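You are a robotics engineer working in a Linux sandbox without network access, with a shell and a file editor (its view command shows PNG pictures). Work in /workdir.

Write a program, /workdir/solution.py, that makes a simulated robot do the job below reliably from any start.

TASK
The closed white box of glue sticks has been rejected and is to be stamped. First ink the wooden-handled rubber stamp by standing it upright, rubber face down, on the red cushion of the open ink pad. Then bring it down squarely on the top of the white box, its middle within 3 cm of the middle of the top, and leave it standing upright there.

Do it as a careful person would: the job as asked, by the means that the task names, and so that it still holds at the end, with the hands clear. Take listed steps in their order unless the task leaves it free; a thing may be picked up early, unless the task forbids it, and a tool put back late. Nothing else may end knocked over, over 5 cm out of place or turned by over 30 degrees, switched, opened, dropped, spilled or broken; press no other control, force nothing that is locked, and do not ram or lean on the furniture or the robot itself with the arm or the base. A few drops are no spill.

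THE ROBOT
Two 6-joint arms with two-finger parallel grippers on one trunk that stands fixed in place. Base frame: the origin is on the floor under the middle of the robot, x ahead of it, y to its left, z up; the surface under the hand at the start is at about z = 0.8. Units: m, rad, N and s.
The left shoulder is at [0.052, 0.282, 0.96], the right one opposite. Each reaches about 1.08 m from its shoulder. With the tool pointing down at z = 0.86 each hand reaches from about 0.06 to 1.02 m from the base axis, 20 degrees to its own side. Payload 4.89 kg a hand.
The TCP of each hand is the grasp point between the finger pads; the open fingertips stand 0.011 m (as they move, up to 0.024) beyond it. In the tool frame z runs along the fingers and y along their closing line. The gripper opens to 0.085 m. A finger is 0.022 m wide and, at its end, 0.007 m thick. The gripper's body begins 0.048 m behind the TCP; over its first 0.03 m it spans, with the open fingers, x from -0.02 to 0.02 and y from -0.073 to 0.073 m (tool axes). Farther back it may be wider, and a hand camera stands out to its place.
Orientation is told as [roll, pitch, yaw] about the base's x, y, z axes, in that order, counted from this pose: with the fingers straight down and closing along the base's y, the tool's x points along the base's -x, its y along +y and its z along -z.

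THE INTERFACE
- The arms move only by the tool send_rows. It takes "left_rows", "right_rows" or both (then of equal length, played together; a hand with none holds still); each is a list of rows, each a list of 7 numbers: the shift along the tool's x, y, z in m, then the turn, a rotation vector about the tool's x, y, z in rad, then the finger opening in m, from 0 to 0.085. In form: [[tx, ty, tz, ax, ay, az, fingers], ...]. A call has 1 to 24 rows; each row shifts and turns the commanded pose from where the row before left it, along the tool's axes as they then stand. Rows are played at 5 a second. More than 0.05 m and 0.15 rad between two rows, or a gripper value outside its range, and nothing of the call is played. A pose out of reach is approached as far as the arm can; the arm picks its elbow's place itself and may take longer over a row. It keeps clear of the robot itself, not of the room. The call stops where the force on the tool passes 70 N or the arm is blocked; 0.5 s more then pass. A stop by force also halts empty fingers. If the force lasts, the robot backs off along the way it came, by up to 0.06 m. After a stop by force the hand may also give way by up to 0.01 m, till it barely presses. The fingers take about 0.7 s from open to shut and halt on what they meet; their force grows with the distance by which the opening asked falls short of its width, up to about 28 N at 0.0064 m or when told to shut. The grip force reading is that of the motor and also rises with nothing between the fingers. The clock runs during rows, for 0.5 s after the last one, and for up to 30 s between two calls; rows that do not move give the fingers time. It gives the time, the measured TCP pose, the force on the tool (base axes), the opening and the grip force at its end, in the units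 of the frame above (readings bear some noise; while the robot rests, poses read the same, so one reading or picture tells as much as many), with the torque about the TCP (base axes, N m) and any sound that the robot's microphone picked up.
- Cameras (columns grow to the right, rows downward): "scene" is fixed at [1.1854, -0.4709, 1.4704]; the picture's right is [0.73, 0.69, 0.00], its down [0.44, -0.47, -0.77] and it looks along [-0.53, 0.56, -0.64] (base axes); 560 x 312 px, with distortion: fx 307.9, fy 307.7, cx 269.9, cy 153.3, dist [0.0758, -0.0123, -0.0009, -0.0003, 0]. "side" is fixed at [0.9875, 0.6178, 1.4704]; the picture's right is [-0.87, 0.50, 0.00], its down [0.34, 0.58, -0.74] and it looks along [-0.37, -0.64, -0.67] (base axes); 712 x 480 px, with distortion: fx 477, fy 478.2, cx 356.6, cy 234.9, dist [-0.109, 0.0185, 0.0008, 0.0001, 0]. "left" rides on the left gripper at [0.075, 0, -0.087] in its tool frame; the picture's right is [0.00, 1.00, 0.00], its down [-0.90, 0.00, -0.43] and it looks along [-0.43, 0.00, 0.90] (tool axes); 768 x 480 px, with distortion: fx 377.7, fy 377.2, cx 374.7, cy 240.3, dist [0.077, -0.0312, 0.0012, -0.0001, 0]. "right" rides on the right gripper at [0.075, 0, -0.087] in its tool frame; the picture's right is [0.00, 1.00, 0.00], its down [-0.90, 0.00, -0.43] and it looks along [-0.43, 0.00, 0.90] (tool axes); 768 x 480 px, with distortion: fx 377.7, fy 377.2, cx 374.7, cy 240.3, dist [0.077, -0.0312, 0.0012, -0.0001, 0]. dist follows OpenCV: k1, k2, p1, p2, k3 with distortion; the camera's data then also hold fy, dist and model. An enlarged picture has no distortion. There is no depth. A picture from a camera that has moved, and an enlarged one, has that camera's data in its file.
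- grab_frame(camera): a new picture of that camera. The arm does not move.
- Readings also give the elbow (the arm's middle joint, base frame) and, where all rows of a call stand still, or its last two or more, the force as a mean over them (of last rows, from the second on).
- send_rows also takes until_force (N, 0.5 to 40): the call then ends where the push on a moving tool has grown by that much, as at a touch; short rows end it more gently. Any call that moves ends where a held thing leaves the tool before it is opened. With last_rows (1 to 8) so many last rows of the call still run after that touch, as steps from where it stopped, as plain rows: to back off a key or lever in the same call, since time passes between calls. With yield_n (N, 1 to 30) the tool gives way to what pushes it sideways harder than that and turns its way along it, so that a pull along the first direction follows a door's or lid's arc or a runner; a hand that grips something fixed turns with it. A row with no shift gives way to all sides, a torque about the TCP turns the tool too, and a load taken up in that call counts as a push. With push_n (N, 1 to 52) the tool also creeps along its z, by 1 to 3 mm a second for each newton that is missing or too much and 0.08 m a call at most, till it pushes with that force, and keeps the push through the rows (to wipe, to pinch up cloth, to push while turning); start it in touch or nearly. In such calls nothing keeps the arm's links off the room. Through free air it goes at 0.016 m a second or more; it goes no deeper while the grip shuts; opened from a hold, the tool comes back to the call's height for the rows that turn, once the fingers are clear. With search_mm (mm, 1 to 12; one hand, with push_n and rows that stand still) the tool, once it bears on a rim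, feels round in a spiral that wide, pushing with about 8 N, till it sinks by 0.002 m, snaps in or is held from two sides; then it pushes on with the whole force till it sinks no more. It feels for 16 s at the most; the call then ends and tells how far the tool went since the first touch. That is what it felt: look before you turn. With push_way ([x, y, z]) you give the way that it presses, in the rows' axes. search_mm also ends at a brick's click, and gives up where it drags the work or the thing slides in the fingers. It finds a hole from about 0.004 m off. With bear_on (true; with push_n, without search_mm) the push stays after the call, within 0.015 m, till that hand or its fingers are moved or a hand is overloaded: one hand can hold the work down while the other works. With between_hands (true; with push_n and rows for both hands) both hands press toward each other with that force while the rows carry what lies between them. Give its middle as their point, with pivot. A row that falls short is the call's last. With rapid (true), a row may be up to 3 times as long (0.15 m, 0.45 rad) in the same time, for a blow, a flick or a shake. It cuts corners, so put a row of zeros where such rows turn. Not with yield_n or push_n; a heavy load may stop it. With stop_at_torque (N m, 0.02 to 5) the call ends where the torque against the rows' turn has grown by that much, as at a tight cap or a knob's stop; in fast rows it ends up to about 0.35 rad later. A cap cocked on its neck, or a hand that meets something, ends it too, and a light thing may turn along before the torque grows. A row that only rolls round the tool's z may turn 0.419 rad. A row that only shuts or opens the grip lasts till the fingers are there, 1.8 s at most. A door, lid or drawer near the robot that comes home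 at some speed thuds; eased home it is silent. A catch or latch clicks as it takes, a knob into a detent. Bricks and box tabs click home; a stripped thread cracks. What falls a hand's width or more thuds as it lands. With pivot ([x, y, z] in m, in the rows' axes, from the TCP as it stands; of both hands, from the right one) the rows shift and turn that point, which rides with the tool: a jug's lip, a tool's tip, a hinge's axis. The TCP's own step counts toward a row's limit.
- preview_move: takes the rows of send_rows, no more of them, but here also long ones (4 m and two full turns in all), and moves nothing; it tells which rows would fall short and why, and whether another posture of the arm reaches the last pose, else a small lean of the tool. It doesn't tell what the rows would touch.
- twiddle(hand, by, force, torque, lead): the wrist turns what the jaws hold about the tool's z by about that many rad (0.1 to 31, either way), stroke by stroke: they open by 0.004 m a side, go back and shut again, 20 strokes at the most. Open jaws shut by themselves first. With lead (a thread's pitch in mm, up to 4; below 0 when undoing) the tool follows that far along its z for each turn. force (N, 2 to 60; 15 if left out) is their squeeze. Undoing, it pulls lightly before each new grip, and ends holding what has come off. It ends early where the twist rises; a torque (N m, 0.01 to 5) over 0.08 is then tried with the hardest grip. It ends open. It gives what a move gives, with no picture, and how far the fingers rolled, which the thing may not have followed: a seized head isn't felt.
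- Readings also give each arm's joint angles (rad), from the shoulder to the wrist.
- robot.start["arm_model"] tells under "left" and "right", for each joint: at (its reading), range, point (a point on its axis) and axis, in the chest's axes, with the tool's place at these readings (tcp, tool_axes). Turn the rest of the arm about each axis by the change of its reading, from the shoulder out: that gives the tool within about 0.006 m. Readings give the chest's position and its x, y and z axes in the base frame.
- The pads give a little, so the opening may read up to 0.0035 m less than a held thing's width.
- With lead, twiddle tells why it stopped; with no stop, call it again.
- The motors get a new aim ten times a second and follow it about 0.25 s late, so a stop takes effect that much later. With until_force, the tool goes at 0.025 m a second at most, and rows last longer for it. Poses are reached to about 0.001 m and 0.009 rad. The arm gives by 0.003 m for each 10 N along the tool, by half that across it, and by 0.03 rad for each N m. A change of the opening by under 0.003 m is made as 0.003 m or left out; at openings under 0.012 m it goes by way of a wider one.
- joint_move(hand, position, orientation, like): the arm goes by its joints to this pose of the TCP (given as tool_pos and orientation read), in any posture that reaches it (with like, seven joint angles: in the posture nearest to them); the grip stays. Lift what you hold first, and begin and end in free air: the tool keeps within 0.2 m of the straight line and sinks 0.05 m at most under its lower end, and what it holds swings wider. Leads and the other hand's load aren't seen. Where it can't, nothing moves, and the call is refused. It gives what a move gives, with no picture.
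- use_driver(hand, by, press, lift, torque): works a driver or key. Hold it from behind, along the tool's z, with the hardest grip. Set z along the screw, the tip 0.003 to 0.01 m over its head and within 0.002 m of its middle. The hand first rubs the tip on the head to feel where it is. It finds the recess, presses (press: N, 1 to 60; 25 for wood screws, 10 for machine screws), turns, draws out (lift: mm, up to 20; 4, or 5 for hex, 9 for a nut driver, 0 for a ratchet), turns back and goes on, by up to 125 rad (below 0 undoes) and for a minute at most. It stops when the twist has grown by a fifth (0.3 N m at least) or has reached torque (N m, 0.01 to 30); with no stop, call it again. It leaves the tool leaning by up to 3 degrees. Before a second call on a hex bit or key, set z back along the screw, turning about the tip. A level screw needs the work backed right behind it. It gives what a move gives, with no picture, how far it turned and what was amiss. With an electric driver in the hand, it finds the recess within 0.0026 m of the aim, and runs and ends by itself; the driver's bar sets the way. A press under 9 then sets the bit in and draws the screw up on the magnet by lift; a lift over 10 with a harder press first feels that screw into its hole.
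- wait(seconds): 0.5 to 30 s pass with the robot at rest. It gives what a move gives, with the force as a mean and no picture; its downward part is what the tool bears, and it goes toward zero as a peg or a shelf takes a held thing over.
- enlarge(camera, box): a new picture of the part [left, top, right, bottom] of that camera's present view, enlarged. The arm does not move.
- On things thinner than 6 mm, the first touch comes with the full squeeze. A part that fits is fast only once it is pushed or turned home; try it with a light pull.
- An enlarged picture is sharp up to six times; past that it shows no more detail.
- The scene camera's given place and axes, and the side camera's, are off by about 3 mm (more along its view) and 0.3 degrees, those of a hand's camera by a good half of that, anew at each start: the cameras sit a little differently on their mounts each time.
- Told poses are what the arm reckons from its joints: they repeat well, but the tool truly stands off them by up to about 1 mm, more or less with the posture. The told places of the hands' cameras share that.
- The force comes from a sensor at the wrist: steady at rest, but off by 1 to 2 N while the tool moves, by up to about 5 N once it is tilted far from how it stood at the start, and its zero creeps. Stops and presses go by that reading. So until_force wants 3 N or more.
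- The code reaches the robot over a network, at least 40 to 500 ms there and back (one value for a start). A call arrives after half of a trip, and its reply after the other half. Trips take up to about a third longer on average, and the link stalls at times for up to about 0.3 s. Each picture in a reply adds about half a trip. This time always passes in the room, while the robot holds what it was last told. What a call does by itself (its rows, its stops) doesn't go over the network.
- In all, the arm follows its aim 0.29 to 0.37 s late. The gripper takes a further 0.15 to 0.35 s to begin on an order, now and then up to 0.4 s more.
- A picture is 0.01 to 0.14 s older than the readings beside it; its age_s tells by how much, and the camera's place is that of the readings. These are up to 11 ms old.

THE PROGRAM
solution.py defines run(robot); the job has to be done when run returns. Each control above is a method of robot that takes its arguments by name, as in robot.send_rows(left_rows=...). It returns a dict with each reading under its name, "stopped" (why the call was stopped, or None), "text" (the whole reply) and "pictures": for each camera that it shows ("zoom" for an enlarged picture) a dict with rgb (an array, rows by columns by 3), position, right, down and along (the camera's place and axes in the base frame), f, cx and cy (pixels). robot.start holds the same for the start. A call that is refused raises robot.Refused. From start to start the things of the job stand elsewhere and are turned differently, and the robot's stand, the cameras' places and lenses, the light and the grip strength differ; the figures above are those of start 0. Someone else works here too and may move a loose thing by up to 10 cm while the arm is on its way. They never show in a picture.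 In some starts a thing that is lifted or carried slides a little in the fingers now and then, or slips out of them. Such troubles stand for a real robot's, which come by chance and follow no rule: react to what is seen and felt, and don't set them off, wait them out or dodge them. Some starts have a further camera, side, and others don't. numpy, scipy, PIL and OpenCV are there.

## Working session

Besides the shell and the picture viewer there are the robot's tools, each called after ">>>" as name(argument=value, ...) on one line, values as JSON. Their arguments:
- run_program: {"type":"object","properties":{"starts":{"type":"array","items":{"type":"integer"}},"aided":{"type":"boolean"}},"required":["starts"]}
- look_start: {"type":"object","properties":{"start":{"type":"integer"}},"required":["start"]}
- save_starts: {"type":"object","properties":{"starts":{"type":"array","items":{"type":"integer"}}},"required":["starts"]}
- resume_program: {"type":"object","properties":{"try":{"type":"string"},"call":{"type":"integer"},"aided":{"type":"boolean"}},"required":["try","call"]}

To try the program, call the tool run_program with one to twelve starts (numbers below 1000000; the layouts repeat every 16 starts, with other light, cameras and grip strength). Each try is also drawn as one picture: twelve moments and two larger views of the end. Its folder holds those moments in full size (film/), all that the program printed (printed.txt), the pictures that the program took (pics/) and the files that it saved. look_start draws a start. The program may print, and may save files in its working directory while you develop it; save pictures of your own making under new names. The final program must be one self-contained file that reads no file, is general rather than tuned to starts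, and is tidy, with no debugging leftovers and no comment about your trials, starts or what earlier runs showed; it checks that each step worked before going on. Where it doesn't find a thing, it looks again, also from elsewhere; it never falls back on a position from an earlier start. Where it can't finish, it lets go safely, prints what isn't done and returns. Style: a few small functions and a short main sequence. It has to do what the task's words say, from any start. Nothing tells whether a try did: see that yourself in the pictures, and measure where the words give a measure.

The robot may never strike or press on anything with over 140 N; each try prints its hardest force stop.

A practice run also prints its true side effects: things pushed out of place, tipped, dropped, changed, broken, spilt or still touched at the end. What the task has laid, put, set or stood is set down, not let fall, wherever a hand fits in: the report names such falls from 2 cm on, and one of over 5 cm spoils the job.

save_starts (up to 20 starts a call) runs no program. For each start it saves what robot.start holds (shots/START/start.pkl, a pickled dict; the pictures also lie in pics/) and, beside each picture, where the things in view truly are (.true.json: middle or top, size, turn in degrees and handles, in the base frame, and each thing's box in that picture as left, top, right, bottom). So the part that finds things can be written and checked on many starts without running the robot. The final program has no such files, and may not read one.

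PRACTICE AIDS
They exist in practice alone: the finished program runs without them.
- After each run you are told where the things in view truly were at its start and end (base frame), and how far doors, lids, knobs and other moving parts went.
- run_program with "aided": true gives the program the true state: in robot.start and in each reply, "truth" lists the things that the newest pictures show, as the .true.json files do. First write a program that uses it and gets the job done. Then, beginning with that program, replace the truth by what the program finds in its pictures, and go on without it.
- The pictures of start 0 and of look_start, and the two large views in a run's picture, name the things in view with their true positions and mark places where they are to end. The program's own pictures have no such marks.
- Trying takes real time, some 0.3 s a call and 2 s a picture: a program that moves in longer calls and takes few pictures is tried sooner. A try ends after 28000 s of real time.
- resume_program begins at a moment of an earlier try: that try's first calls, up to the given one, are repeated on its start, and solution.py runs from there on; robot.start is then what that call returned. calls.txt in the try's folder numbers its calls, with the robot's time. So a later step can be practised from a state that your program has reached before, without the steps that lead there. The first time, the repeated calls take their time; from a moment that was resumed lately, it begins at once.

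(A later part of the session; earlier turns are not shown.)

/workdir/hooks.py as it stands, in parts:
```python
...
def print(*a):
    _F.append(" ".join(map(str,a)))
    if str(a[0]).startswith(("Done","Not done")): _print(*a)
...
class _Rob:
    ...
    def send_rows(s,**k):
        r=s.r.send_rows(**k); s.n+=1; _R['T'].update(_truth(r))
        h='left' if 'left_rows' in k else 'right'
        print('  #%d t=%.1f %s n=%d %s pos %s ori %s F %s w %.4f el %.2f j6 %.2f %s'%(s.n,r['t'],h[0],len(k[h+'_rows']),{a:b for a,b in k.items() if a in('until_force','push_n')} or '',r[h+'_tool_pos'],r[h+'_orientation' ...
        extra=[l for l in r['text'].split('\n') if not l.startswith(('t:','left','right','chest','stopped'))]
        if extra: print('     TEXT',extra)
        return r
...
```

>>> run_program(starts=[4812,4810,4804,4808,4813,4814,4815,4800,4801,4802,4803,4805])

```text
start 4812: the program ran to its end; ended at 160 s after 80 calls; force stops 0; side effects: none; picture: runs/014_start4812/film.png
truly, at the start (base frame, m): rubber stamp middle [0.897, 0.213, 0.839], turned -90.0 degrees; despatch pad top [1.091, 0.181, 0.814], turned 107.0 degrees; inner box middle [0.958, -0.147, 0.83], turned -86.0 degrees; glue stick middle [0.89, 0.375, 0.852], turned 66.0 degrees; glue stick middle [0.882, 0.43, 0.852], turned 66.0 degrees; glue stick middle [0.844, 0.54, 0.852], turned 75.0 degrees; glue stick middle [0.898, 0.485, 0.852], turned 27.0 degrees
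truly, at the end (base frame, m): rubber stamp middle [0.944, -0.132, 0.899], turned -87.0 degrees; despatch pad top [1.091, 0.182, 0.814], turned 107.0 degrees; inner box middle [0.958, -0.147, 0.83], turned -86.0 degrees; glue stick middle [0.883, 0.429, 0.852], turned 71.0 degrees; glue stick middle [0.89, 0.375, 0.852], turned 66.0 degrees; glue stick middle [0.844, 0.54, 0.852], turned 75.0 degrees; inner box middle [0.87, -0.45, 0.83], turned -91.0 degrees; glue stick middle [0.898, 0.485, 0.852], turned 27.0 degrees
truly, parts that move: boxing table second drawer slides from 0 (shut) to 330 (open) mm: -0 at the start, -0 to -0 on the way, -0 at the end
Done: the stamp is inked and stands on the white box.

start 4810: the program ran to its end; ended at 111 s after 67 calls; force stops 0; side effects: none; picture: runs/014_start4810/film.png
truly, at the start (base frame, m): rubber stamp middle [1.088, 0.215, 0.839], turned -90.0 degrees; despatch pad top [0.956, 0.022, 0.814], turned -65.0 degrees; inner box middle [0.987, -0.141, 0.83], turned -161.0 degrees; inner box middle [0.87, -0.45, 0.83], turned -91.0 degrees
truly, at the end (base frame, m): rubber stamp middle [0.985, -0.142, 0.899], turned -71.0 degrees; despatch pad top [0.956, 0.022, 0.814], turned -65.0 degrees; inner box middle [0.987, -0.141, 0.83], turned -161.0 degrees; glue stick middle [0.882, 0.43, 0.852], turned 66.0 degrees; glue stick middle [0.89, 0.375, 0.852], turned 66.0 degrees; glue stick middle [0.844, 0.54, 0.852], turned 75.0 degrees; inner box middle [0.87, -0.45, 0.83], turned -91.0 degrees
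truly, parts that move: boxing table second drawer slides from 0 (shut) to 330 (open) mm: -0 at the start, -0 to -0 on the way, -0 at the end
Done: the stamp is inked and stands on the white box.

start 4804: the program ran to its end; ended at 94 s after 62 calls; force stops 0; side effects: none; picture: runs/014_start4804/film.png
truly, at the start (base frame, m): rubber stamp middle [1.05, 0.133, 0.839], turned -90.0 degrees; despatch pad top [0.888, 0.096, 0.814], turned -62.0 degrees; inner box middle [0.969, -0.173, 0.83], turned 150.0 degrees; inner box middle [0.87, -0.45, 0.83], turned -91.0 degrees; glue stick middle [0.89, 0.375, 0.852], turned 66.0 degrees; glue stick middle [0.882, 0.43, 0.852], turned 66.0 degrees; glue stick middle [0.844, 0.54, 0.852], turned 75.0 degrees
truly, at the end (base frame, m): rubber stamp middle [0.964, -0.171, 0.899], turned -119.0 degrees; despatch pad top [0.888, 0.096, 0.814], turned -62.0 degrees; inner box middle [0.969, -0.173, 0.83], turned 150.0 degrees; glue stick middle [0.882, 0.43, 0.852], turned 66.0 degrees; glue stick middle [0.89, 0.375, 0.852], turned 66.0 degrees; glue stick middle [0.844, 0.54, 0.852], turned 75.0 degrees; inner box middle [0.87, -0.45, 0.83], turned -91.0 degrees
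truly, parts that move: boxing table second drawer slides from 0 (shut) to 330 (open) mm: -0 at the start, -0 to -0 on the way, -0 at the end
Done: the stamp is inked and stands on the white box.

start 4808: the program ran to its end; ended at 111 s after 61 calls; force stops 0; side effects: none; picture: runs/014_start4808/film.png
truly, at the start (base frame, m): rubber stamp middle [0.956, 0.242, 0.839], turned -90.0 degrees; despatch pad top [0.737, 0.126, 0.814], turned 41.0 degrees; inner box middle [1.002, -0.156, 0.83], turned 39.0 degrees; ink pad middle [0.713, 0.153, 0.808], turned 41.0 degrees; inner box middle [0.82, -0.45, 0.83], turned -91.0 degrees; glue stick middle [0.84, 0.375, 0.852], turned 66.0 degrees; glue stick middle [0.832, 0.43, 0.852], turned 66.0 degrees; glue stick middle [0.794, 0.54, 0.852], turned 75.0 degrees; glue stick middle [0.849, 0.485, 0.852], turned 27.0 degrees
truly, at the end (base frame, m): rubber stamp middle [1.0, -0.156, 0.899], turned -141.0 degrees; despatch pad top [0.737, 0.126, 0.814], turned 41.0 degrees; inner box middle [1.002, -0.156, 0.83], turned 39.0 degrees; glue stick middle [0.832, 0.43, 0.852], turned 66.0 degrees; glue stick middle [0.84, 0.375, 0.852], turned 66.0 degrees; glue stick middle [0.794, 0.54, 0.852], turned 75.0 degrees; inner box middle [0.82, -0.45, 0.83], turned -91.0 degrees; glue stick middle [0.849, 0.485, 0.852], turned 27.0 degrees
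truly, parts that move: boxing table second drawer slides from 0 (shut) to 330 (open) mm: -0 at the start, -0 to -0 on the way, -0 at the end
Done: the stamp is inked and stands on the white box.

start 4813: the program ran to its end; ended at 109 s after 63 calls; force stops 0; side effects: none; picture: runs/014_start4813/film.png
truly, at the start (base frame, m): rubber stamp middle [0.951, 0.25, 0.839], turned -90.0 degrees; despatch pad top [0.788, 0.228, 0.814], turned -164.0 degrees; inner box middle [0.915, -0.127, 0.83], turned 22.0 degrees; glue stick middle [0.79, 0.425, 0.852], turned 66.0 degrees; glue stick middle [0.782, 0.48, 0.852], turned 66.0 degrees; glue stick middle [0.798, 0.535, 0.852], turned 27.0 degrees; glue stick middle [0.744, 0.59, 0.852], turned 75.0 degrees; ink pad middle [0.798, 0.193, 0.808], turned -164.0 degrees; glue stick middle [0.758, 0.645, 0.852], turned 75.0 degrees
truly, at the end (base frame, m): rubber stamp middle [0.914, -0.129, 0.899], turned -158.0 degrees; despatch pad top [0.788, 0.228, 0.814], turned -164.0 degrees; inner box middle [0.915, -0.127, 0.83], turned 22.0 degrees; glue stick middle [0.79, 0.425, 0.852], turned 66.0 degrees; glue stick middle [0.782, 0.48, 0.852], turned 66.0 degrees; inner box middle [0.77, -0.4, 0.83], turned -91.0 degrees; glue stick middle [0.798, 0.535, 0.852], turned 27.0 degrees; glue stick middle [0.744, 0.59, 0.852], turned 75.0 degrees; inner box middle [0.77, -0.57, 0.83], turned -89.0 degrees
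truly, parts that move: boxing table second drawer slides from 0 (shut) to 330 (open) mm: -0 at the start, -0 to -0 on the way, -0 at the end
Done: the stamp is inked and stands on the white box.

start 4814: the program ran to its end; ended at 96 s after 60 calls; force stops 0; side effects: none; picture: runs/014_start4814/film.png
truly, at the start (base frame, m): rubber stamp middle [0.943, 0.245, 0.839], turned -90.0 degrees; despatch pad top [0.809, 0.18, 0.814], turned 140.0 degrees; inner box middle [1.003, 0.036, 0.83], turned -75.0 degrees; ink pad middle [0.786, 0.152, 0.808], turned 140.0 degrees; glue stick middle [0.89, 0.375, 0.852], turned 66.0 degrees; glue stick middle [0.882, 0.43, 0.852], turned 66.0 degrees
truly, at the end (base frame, m): rubber stamp middle [0.999, 0.038, 0.899], turned -77.0 degrees; despatch pad top [0.809, 0.18, 0.814], turned 140.0 degrees; inner box middle [1.003, 0.036, 0.83], turned -75.0 degrees; glue stick middle [0.882, 0.43, 0.852], turned 66.0 degrees; glue stick middle [0.89, 0.375, 0.852], turned 66.0 degrees; glue stick middle [0.844, 0.54, 0.852], turned 75.0 degrees; inner box middle [0.87, -0.45, 0.83], turned -91.0 degrees
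truly, parts that move: boxing table second drawer slides from 0 (shut) to 330 (open) mm: -0 at the start, -0 to -0 on the way, -0 at the end
Done: the stamp is inked and stands on the white box.

start 4815: the program ran to its end; ended at 128 s after 79 calls; force stops 0; side effects: none; picture: runs/014_start4815/film.png
truly, at the start (base frame, m): rubber stamp middle [0.741, 0.086, 0.839], turned -90.0 degrees; despatch pad top [0.964, -0.022, 0.814], turned 3.0 degrees; inner box middle [0.89, -0.199, 0.83], turned 164.0 degrees; glue stick middle [0.84, 0.325, 0.852], turned 66.0 degrees; glue stick middle [0.832, 0.38, 0.852], turned 66.0 degrees
truly, at the end (base frame, m): rubber stamp middle [0.893, -0.198, 0.899], turned 164.0 degrees; despatch pad top [0.964, -0.022, 0.814], turned 3.0 degrees; inner box middle [0.89, -0.199, 0.83], turned 164.0 degrees; glue stick middle [0.794, 0.49, 0.852], turned 75.0 degrees; glue stick middle [0.832, 0.38, 0.852], turned 66.0 degrees; glue stick middle [0.84, 0.325, 0.852], turned 66.0 degrees; glue stick middle [0.849, 0.435, 0.852], turned 27.0 degrees; glue stick middle [0.808, 0.545, 0.852], turned 75.0 degrees; inner box middle [0.82, -0.5, 0.83], turned -91.0 degrees
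truly, parts that move: boxing table second drawer slides from 0 (shut) to 330 (open) mm: -0 at the start, -0 to -0 on the way, -0 at the end
Done: the stamp is inked and stands on the white box.

start 4800: the program ran to its end; ended at 88 s after 60 calls; force stops 0; side effects: none; picture: runs/014_start4800/film.png
truly, at the start (base frame, m): rubber stamp middle [0.934, 0.272, 0.839], turned -90.0 degrees; despatch pad top [0.881, 0.063, 0.814], turned 88.0 degrees; inner box middle [0.845, -0.161, 0.83], turned -43.0 degrees
truly, at the end (base frame, m): rubber stamp middle [0.843, -0.159, 0.899], turned -132.0 degrees; despatch pad top [0.881, 0.063, 0.814], turned 88.0 degrees; inner box middle [0.845, -0.161, 0.83], turned -43.0 degrees; glue stick middle [0.832, 0.43, 0.852], turned 66.0 degrees; glue stick middle [0.84, 0.375, 0.852], turned 66.0 degrees; glue stick middle [0.794, 0.54, 0.852], turned 75.0 degrees; glue stick middle [0.849, 0.485, 0.852], turned 27.0 degrees; inner box middle [0.82, -0.45, 0.83], turned -91.0 degrees
truly, parts that move: boxing table second drawer slides from 0 (shut) to 330 (open) mm: -0 at the start, -0 to -0 on the way, -0 at the end
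Done: the stamp is inked and stands on the white box.

start 4801: the program ran to its end; ended at 84 s after 60 calls; force stops 0; side effects: none; picture: runs/014_start4801/film.png
truly, at the start (base frame, m): rubber stamp middle [0.744, 0.169, 0.839], turned -90.0 degrees; despatch pad top [0.78, -0.009, 0.814], turned 126.0 degrees; inner box middle [0.955, -0.083, 0.83], turned 16.0 degrees; glue stick middle [0.84, 0.325, 0.852], turned 66.0 degrees; glue stick middle [0.832, 0.38, 0.852], turned 66.0 degrees; ink pad middle [0.751, -0.03, 0.808], turned 126.0 degrees; glue stick middle [0.794, 0.49, 0.852], turned 75.0 degrees; glue stick middle [0.849, 0.435, 0.852], turned 27.0 degrees
truly, at the end (base frame, m): rubber stamp middle [0.952, -0.082, 0.899], turned -75.0 degrees; despatch pad top [0.78, -0.009, 0.814], turned 126.0 degrees; inner box middle [0.955, -0.083, 0.83], turned 16.0 degrees; glue stick middle [0.794, 0.49, 0.852], turned 75.0 degrees; glue stick middle [0.832, 0.38, 0.852], turned 66.0 degrees; glue stick middle [0.84, 0.325, 0.852], turned 66.0 degrees; glue stick middle [0.849, 0.435, 0.852], turned 27.0 degrees; glue stick middle [0.808, 0.545, 0.852], turned 75.0 degrees; inner box middle [0.82, -0.5, 0.83], turned -91.0 degrees
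truly, parts that move: boxing table second drawer slides from 0 (shut) to 330 (open) mm: -0 at the start, -0 to -0 on the way, -0 at the end
Done: the stamp is inked and stands on the white box.

start 4802: the program ran to its end; ended at 94 s after 61 calls; force stops 0; side effects: none; picture: runs/014_start4802/film.png
truly, at the start (base frame, m): rubber stamp middle [0.792, 0.22, 0.839], turned -90.0 degrees; despatch pad top [0.946, 0.062, 0.814], turned -158.0 degrees; inner box middle [0.959, -0.158, 0.83], turned -6.0 degrees; glue stick middle [0.79, 0.375, 0.852], turned 66.0 degrees; glue stick middle [0.782, 0.43, 0.852], turned 66.0 degrees; glue stick middle [0.799, 0.485, 0.852], turned 27.0 degrees; glue stick middle [0.744, 0.54, 0.852], turned 75.0 degrees; inner box middle [0.77, -0.45, 0.83], turned -91.0 degrees; boxing table second drawer middle [0.78, 0.05, 0.691], slid to -0.0 (shut 0.0, open 0.33); glue stick middle [0.758, 0.595, 0.852], turned 75.0 degrees
truly, at the end (base frame, m): rubber stamp middle [0.959, -0.158, 0.899], turned 173.0 degrees; despatch pad top [0.946, 0.062, 0.814], turned -158.0 degrees; inner box middle [0.959, -0.158, 0.83], turned -6.0 degrees; glue stick middle [0.79, 0.375, 0.852], turned 66.0 degrees; glue stick middle [0.782, 0.43, 0.852], turned 66.0 degrees; glue stick middle [0.799, 0.485, 0.852], turned 27.0 degrees; glue stick middle [0.744, 0.54, 0.852], turned 75.0 degrees; inner box middle [0.77, -0.45, 0.83], turned -91.0 degrees; glue stick middle [0.758, 0.595, 0.852], turned 75.0 degrees
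truly, parts that move: boxing table second drawer slides from 0 (shut) to 330 (open) mm: -0 at the start, -0 to -0 on the way, -0 at the end
Done: the stamp is inked and stands on the white box.

start 4803: the program ran to its end; ended at 91 s after 61 calls; force stops 0; side effects: none; picture: runs/014_start4803/film.png
truly, at the start (base frame, m): rubber stamp middle [0.904, 0.096, 0.839], turned -90.0 degrees; despatch pad top [0.74, 0.05, 0.814], turned 146.0 degrees; inner box middle [0.913, -0.061, 0.83], turned 145.0 degrees; inner box middle [0.82, -0.45, 0.83], turned -91.0 degrees; glue stick middle [0.84, 0.375, 0.852], turned 66.0 degrees; glue stick middle [0.832, 0.43, 0.852], turned 66.0 degrees; glue stick middle [0.794, 0.54, 0.852], turned 75.0 degrees; glue stick middle [0.849, 0.485, 0.852], turned 27.0 degrees
truly, at the end (base frame, m): rubber stamp middle [0.911, -0.063, 0.899], turned -34.0 degrees; despatch pad top [0.74, 0.05, 0.814], turned 146.0 degrees; inner box middle [0.913, -0.061, 0.83], turned 145.0 degrees; glue stick middle [0.832, 0.43, 0.852], turned 66.0 degrees; glue stick middle [0.84, 0.375, 0.852], turned 66.0 degrees; glue stick middle [0.794, 0.54, 0.852], turned 75.0 degrees; glue stick middle [0.849, 0.485, 0.852], turned 27.0 degrees; inner box middle [0.82, -0.45, 0.83], turned -91.0 degrees
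truly, parts that move: boxing table second drawer slides from 0 (shut) to 330 (open) mm: -0 at the start, -0 to -0 on the way, -0 at the end
Done: the stamp is inked and stands on the white box.

start 4805: the program ran to its end; ended at 96 s after 62 calls; force stops 0; side effects: none; picture: runs/014_start4805/film.png
truly, at the start (base frame, m): rubber stamp middle [0.68, 0.107, 0.839], turned -90.0 degrees; despatch pad top [0.67, -0.101, 0.814], turned 10.0 degrees; inner box middle [0.832, -0.151, 0.83], turned 17.0 degrees; inner box middle [0.77, -0.45, 0.83], turned -91.0 degrees; ink pad middle [0.663, -0.065, 0.808], turned 10.0 degrees; glue stick middle [0.79, 0.375, 0.852], turned 66.0 degrees; glue stick middle [0.782, 0.43, 0.852], turned 66.0 degrees; inner box middle [0.77, -0.62, 0.83], turned -89.0 degrees
truly, at the end (base frame, m): rubber stamp middle [0.831, -0.149, 0.899], turned -164.0 degrees; despatch pad top [0.67, -0.101, 0.814], turned 10.0 degrees; inner box middle [0.832, -0.151, 0.83], turned 17.0 degrees; glue stick middle [0.79, 0.375, 0.852], turned 66.0 degrees; glue stick middle [0.782, 0.43, 0.852], turned 66.0 degrees; glue stick middle [0.799, 0.485, 0.852], turned 27.0 degrees; glue stick middle [0.744, 0.54, 0.852], turned 75.0 degrees; inner box middle [0.77, -0.45, 0.83], turned -91.0 degrees; glue stick middle [0.758, 0.595, 0.852], turned 75.0 degrees
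truly, parts that move: boxing table second drawer slides from 0 (shut) to 330 (open) mm: -0 at the start, -0 to -0 on the way, -0 at the end
Done: the stamp is inked and stands on the white box.
```

View /workdir/runs/014_start4812/film.png

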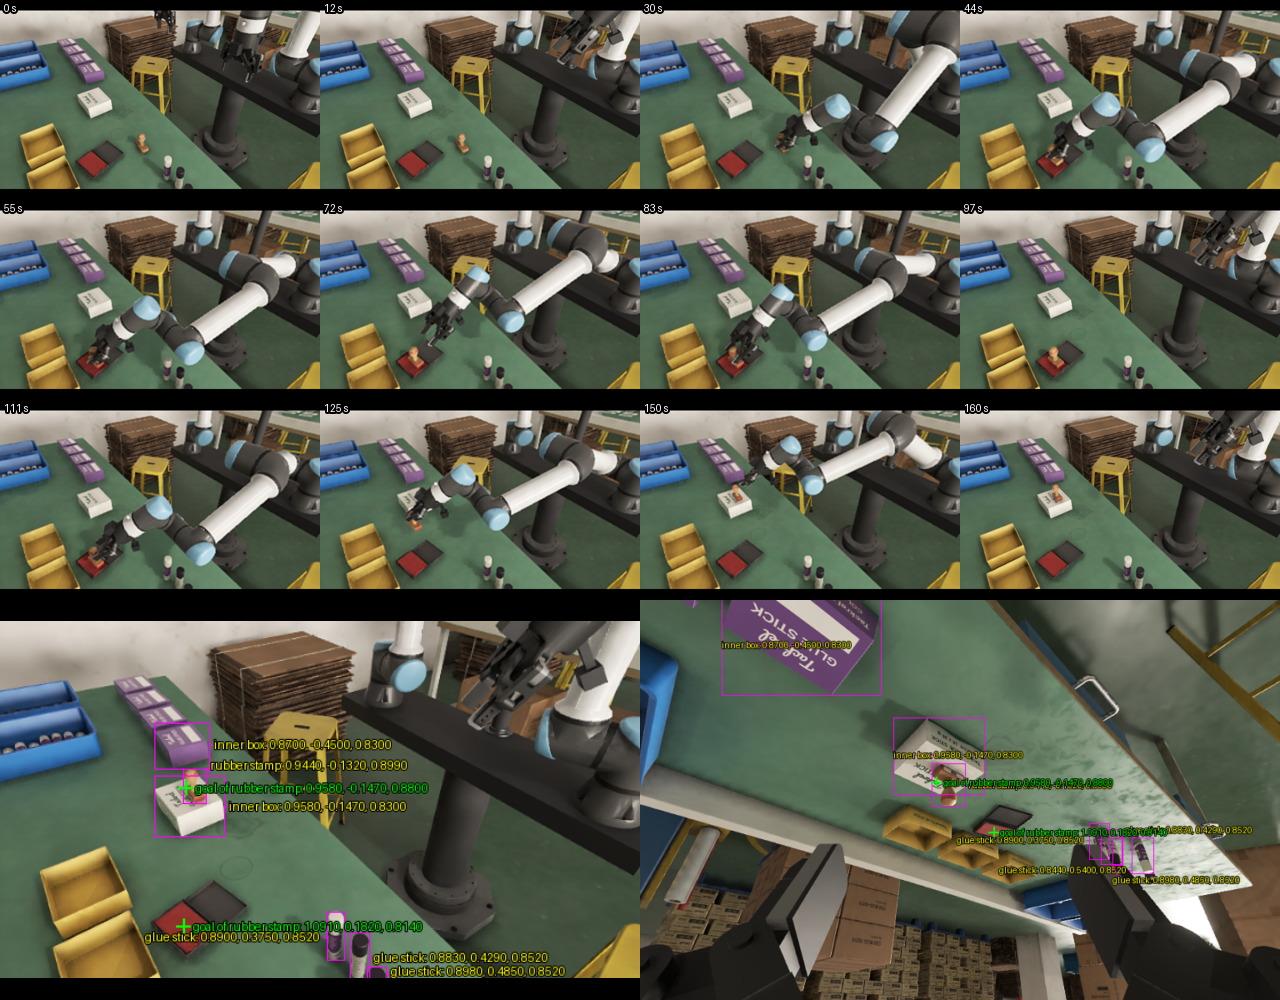

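```bash
cd /workdir && ls runs/014_start4812 runs/014_start4812/film; cut -c1-150 runs/014_start4812/calls.txt | head -90
```

```text
runs/014_start4812:
calls.txt
film
film.png
pics
printed.txt
solution.py

runs/014_start4812/film:
00_0s.png
01_12s.png
02_30s.png
03_44s.png
04_55s.png
05_72s.png
06_83s.png
07_97s.png
08_111s.png
09_125s.png
10_150s.png
11_160s.png
1 4.6 s send_rows
2 9.4 s send_rows
3 10.0 s grab_frame
4 10.7 s grab_frame
5 11.5 s grab_frame
6 12.3 s grab_frame
7 19.5 s send_rows
8 20.1 s grab_frame
9 20.9 s grab_frame
10 24.9 s send_rows
11 25.4 s grab_frame
12 26.2 s grab_frame
13 29.1 s send_rows
14 29.7 s grab_frame
15 30.4 s grab_frame
16 32.9 s send_rows
17 38.5 s send_rows
18 39.1 s grab_frame
19 39.9 s grab_frame
20 42.3 s send_rows
21 42.9 s grab_frame
22 43.7 s grab_frame
23 48.4 s send_rows
24 48.9 s grab_frame
25 49.8 s grab_frame
26 52.5 s send_rows
27 55.1 s send_rows
28 57.8 s send_rows
29 63.2 s send_rows
30 63.7 s grab_frame
31 64.6 s grab_frame
32 65.4 s grab_frame
33 66.1 s grab_frame
34 72.4 s send_rows
35 72.9 s grab_frame
36 73.7 s grab_frame
37 77.7 s send_rows
38 78.2 s grab_frame
39 79.0 s grab_frame
40 81.9 s send_rows
41 82.5 s grab_frame
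42 83.3 s grab_frame
43 86.8 s send_rows
44 89.7 s send_rows
45 95.1 s send_rows
46 95.5 s grab_frame
47 96.3 s grab_frame
48 97.2 s grab_frame
49 97.9 s grab_frame
50 105.5 s send_rows
51 106.0 s grab_frame
52 106.8 s grab_frame
53 110.8 s send_rows
54 111.3 s grab_frame
55 112.1 s grab_frame
56 115.2 s send_rows
57 115.7 s grab_frame
58 116.6 s grab_frame
59 118.9 s send_rows
60 121.2 s send_rows
61 125.4 s send_rows
62 125.9 s grab_frame
63 126.7 s grab_frame
64 131.6 s send_rows
65 132.1 s grab_frame
66 132.8 s grab_frame
67 135.3 s send_rows
68 135.7 s grab_frame
69 136.5 s grab_frame
70 141.2 s send_rows
71 141.7 s grab_frame
72 142.5 s grab_frame
73 145.2 s send_rows
74 147.5 s send_rows
75 150.2 s send_rows
76 156.2 s send_rows
77 156.7 s grab_frame
78 157.5 s grab_frame
79 158.3 s grab_frame
80 159.1 s grab_frame
```

```bash
cd /workdir && cp core.py core_v14.py && cat >> hooks.py <<'EOF'
_tr0=_truth
def _truth(r):
    st=[(np.round(t['centre'],4).tolist(),t['yaw']) for t in r.get('truth') or [] if t['name']=='glue stick']
    new=[s for s in st if s not in _R.setdefault('sticks',[])]
    if new: print('STICKS',new); _R['sticks']+=new
    return _tr0(r)
EOF
sed -i "s/el %.2f j6 %.2f %s'/el %.2f j6 %.2f %s Q %s'/; s/(r\['stopped'\] or '')\[:110\]))/(r['stopped'] or '')[:110],r[h+'_joint angles']))/" hooks.py; cat core.py hooks.py > solution.py; python -c "import solution"; python - <<'EOF'
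from PIL import Image
ims=[Image.open(f'/workdir/runs/014_start4812/film/{n}.png') for n in ('02_30s','03_44s','04_55s','05_72s','06_83s','08_111s')]
print(ims[0].size)
w,h=ims[0].size
M=Image.new('RGB',(3*480,2*400))
for i,im in enumerate(ims): M.paste(im.crop((int(w*.40),int(h*.45),int(w*.77),h)).resize((480,400),Image.LANCZOS),(i%3*480,i//3*400))
M.save('/workdir/v/a.png')
EOF
```

```text
(640, 400)
```

View /workdir/v/a.png

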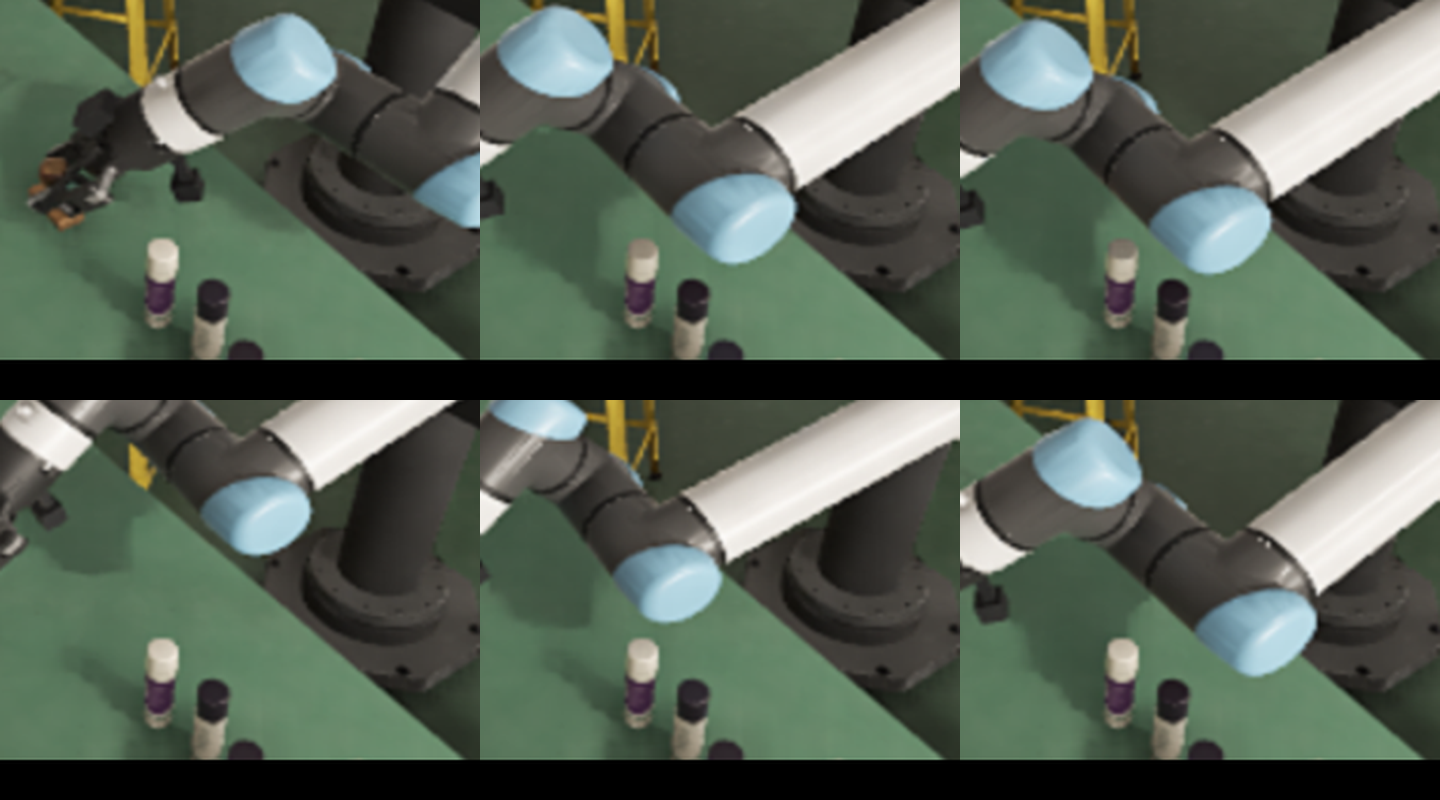

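>>> run_program(starts=[4812,4828], aided=true)

```text
start 4812: the program ran to its end; ended at 159 s after 79 calls; force stops 0; side effects: none; picture: runs/015_start4812/film.png
truly, at the start (base frame, m): rubber stamp middle [0.897, 0.213, 0.839], turned -90.0 degrees; despatch pad top [1.091, 0.181, 0.814], turned 107.0 degrees; inner box middle [0.958, -0.147, 0.83], turned -86.0 degrees; glue stick middle [0.89, 0.375, 0.852], turned 66.0 degrees; glue stick middle [0.882, 0.43, 0.852], turned 66.0 degrees; glue stick middle [0.844, 0.54, 0.852], turned 75.0 degrees; glue stick middle [0.898, 0.485, 0.852], turned 27.0 degrees
truly, at the end (base frame, m): rubber stamp middle [0.943, -0.134, 0.899], turned -70.0 degrees; despatch pad top [1.091, 0.181, 0.814], turned 107.0 degrees; inner box middle [0.958, -0.147, 0.83], turned -86.0 degrees; glue stick middle [0.882, 0.43, 0.852], turned 66.0 degrees; glue stick middle [0.89, 0.375, 0.852], turned 66.0 degrees; glue stick middle [0.844, 0.54, 0.852], turned 75.0 degrees; inner box middle [0.87, -0.45, 0.83], turned -91.0 degrees
truly, parts that move: boxing table second drawer slides from 0 (shut) to 330 (open) mm: -0 at the start, -0 to -0 on the way, -0 at the end
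Done: the stamp is inked and stands on the white box.

start 4828: the program ran to its end; ended at 160 s after 112 calls; force stops 0; side effects: none; picture: runs/015_start4828/film.png
truly, at the start (base frame, m): rubber stamp middle [0.897, 0.213, 0.839], turned -90.0 degrees; despatch pad top [1.091, 0.181, 0.814], turned 107.0 degrees; inner box middle [0.958, -0.147, 0.83], turned -86.0 degrees
truly, at the end (base frame, m): rubber stamp middle [0.959, -0.145, 0.899], turned -87.0 degrees; despatch pad top [1.091, 0.181, 0.814], turned 107.0 degrees; inner box middle [0.958, -0.147, 0.83], turned -86.0 degrees; glue stick middle [0.883, 0.429, 0.852], turned 49.0 degrees; glue stick middle [0.89, 0.375, 0.852], turned 66.0 degrees; glue stick middle [0.844, 0.54, 0.852], turned 75.0 degrees; inner box middle [0.87, -0.45, 0.83], turned -91.0 degrees
truly, parts that move: boxing table second drawer slides from 0 (shut) to 330 (open) mm: -0 at the start, -0 to -0 on the way, -0 at the end
Done: the stamp is inked and stands on the white box.
```

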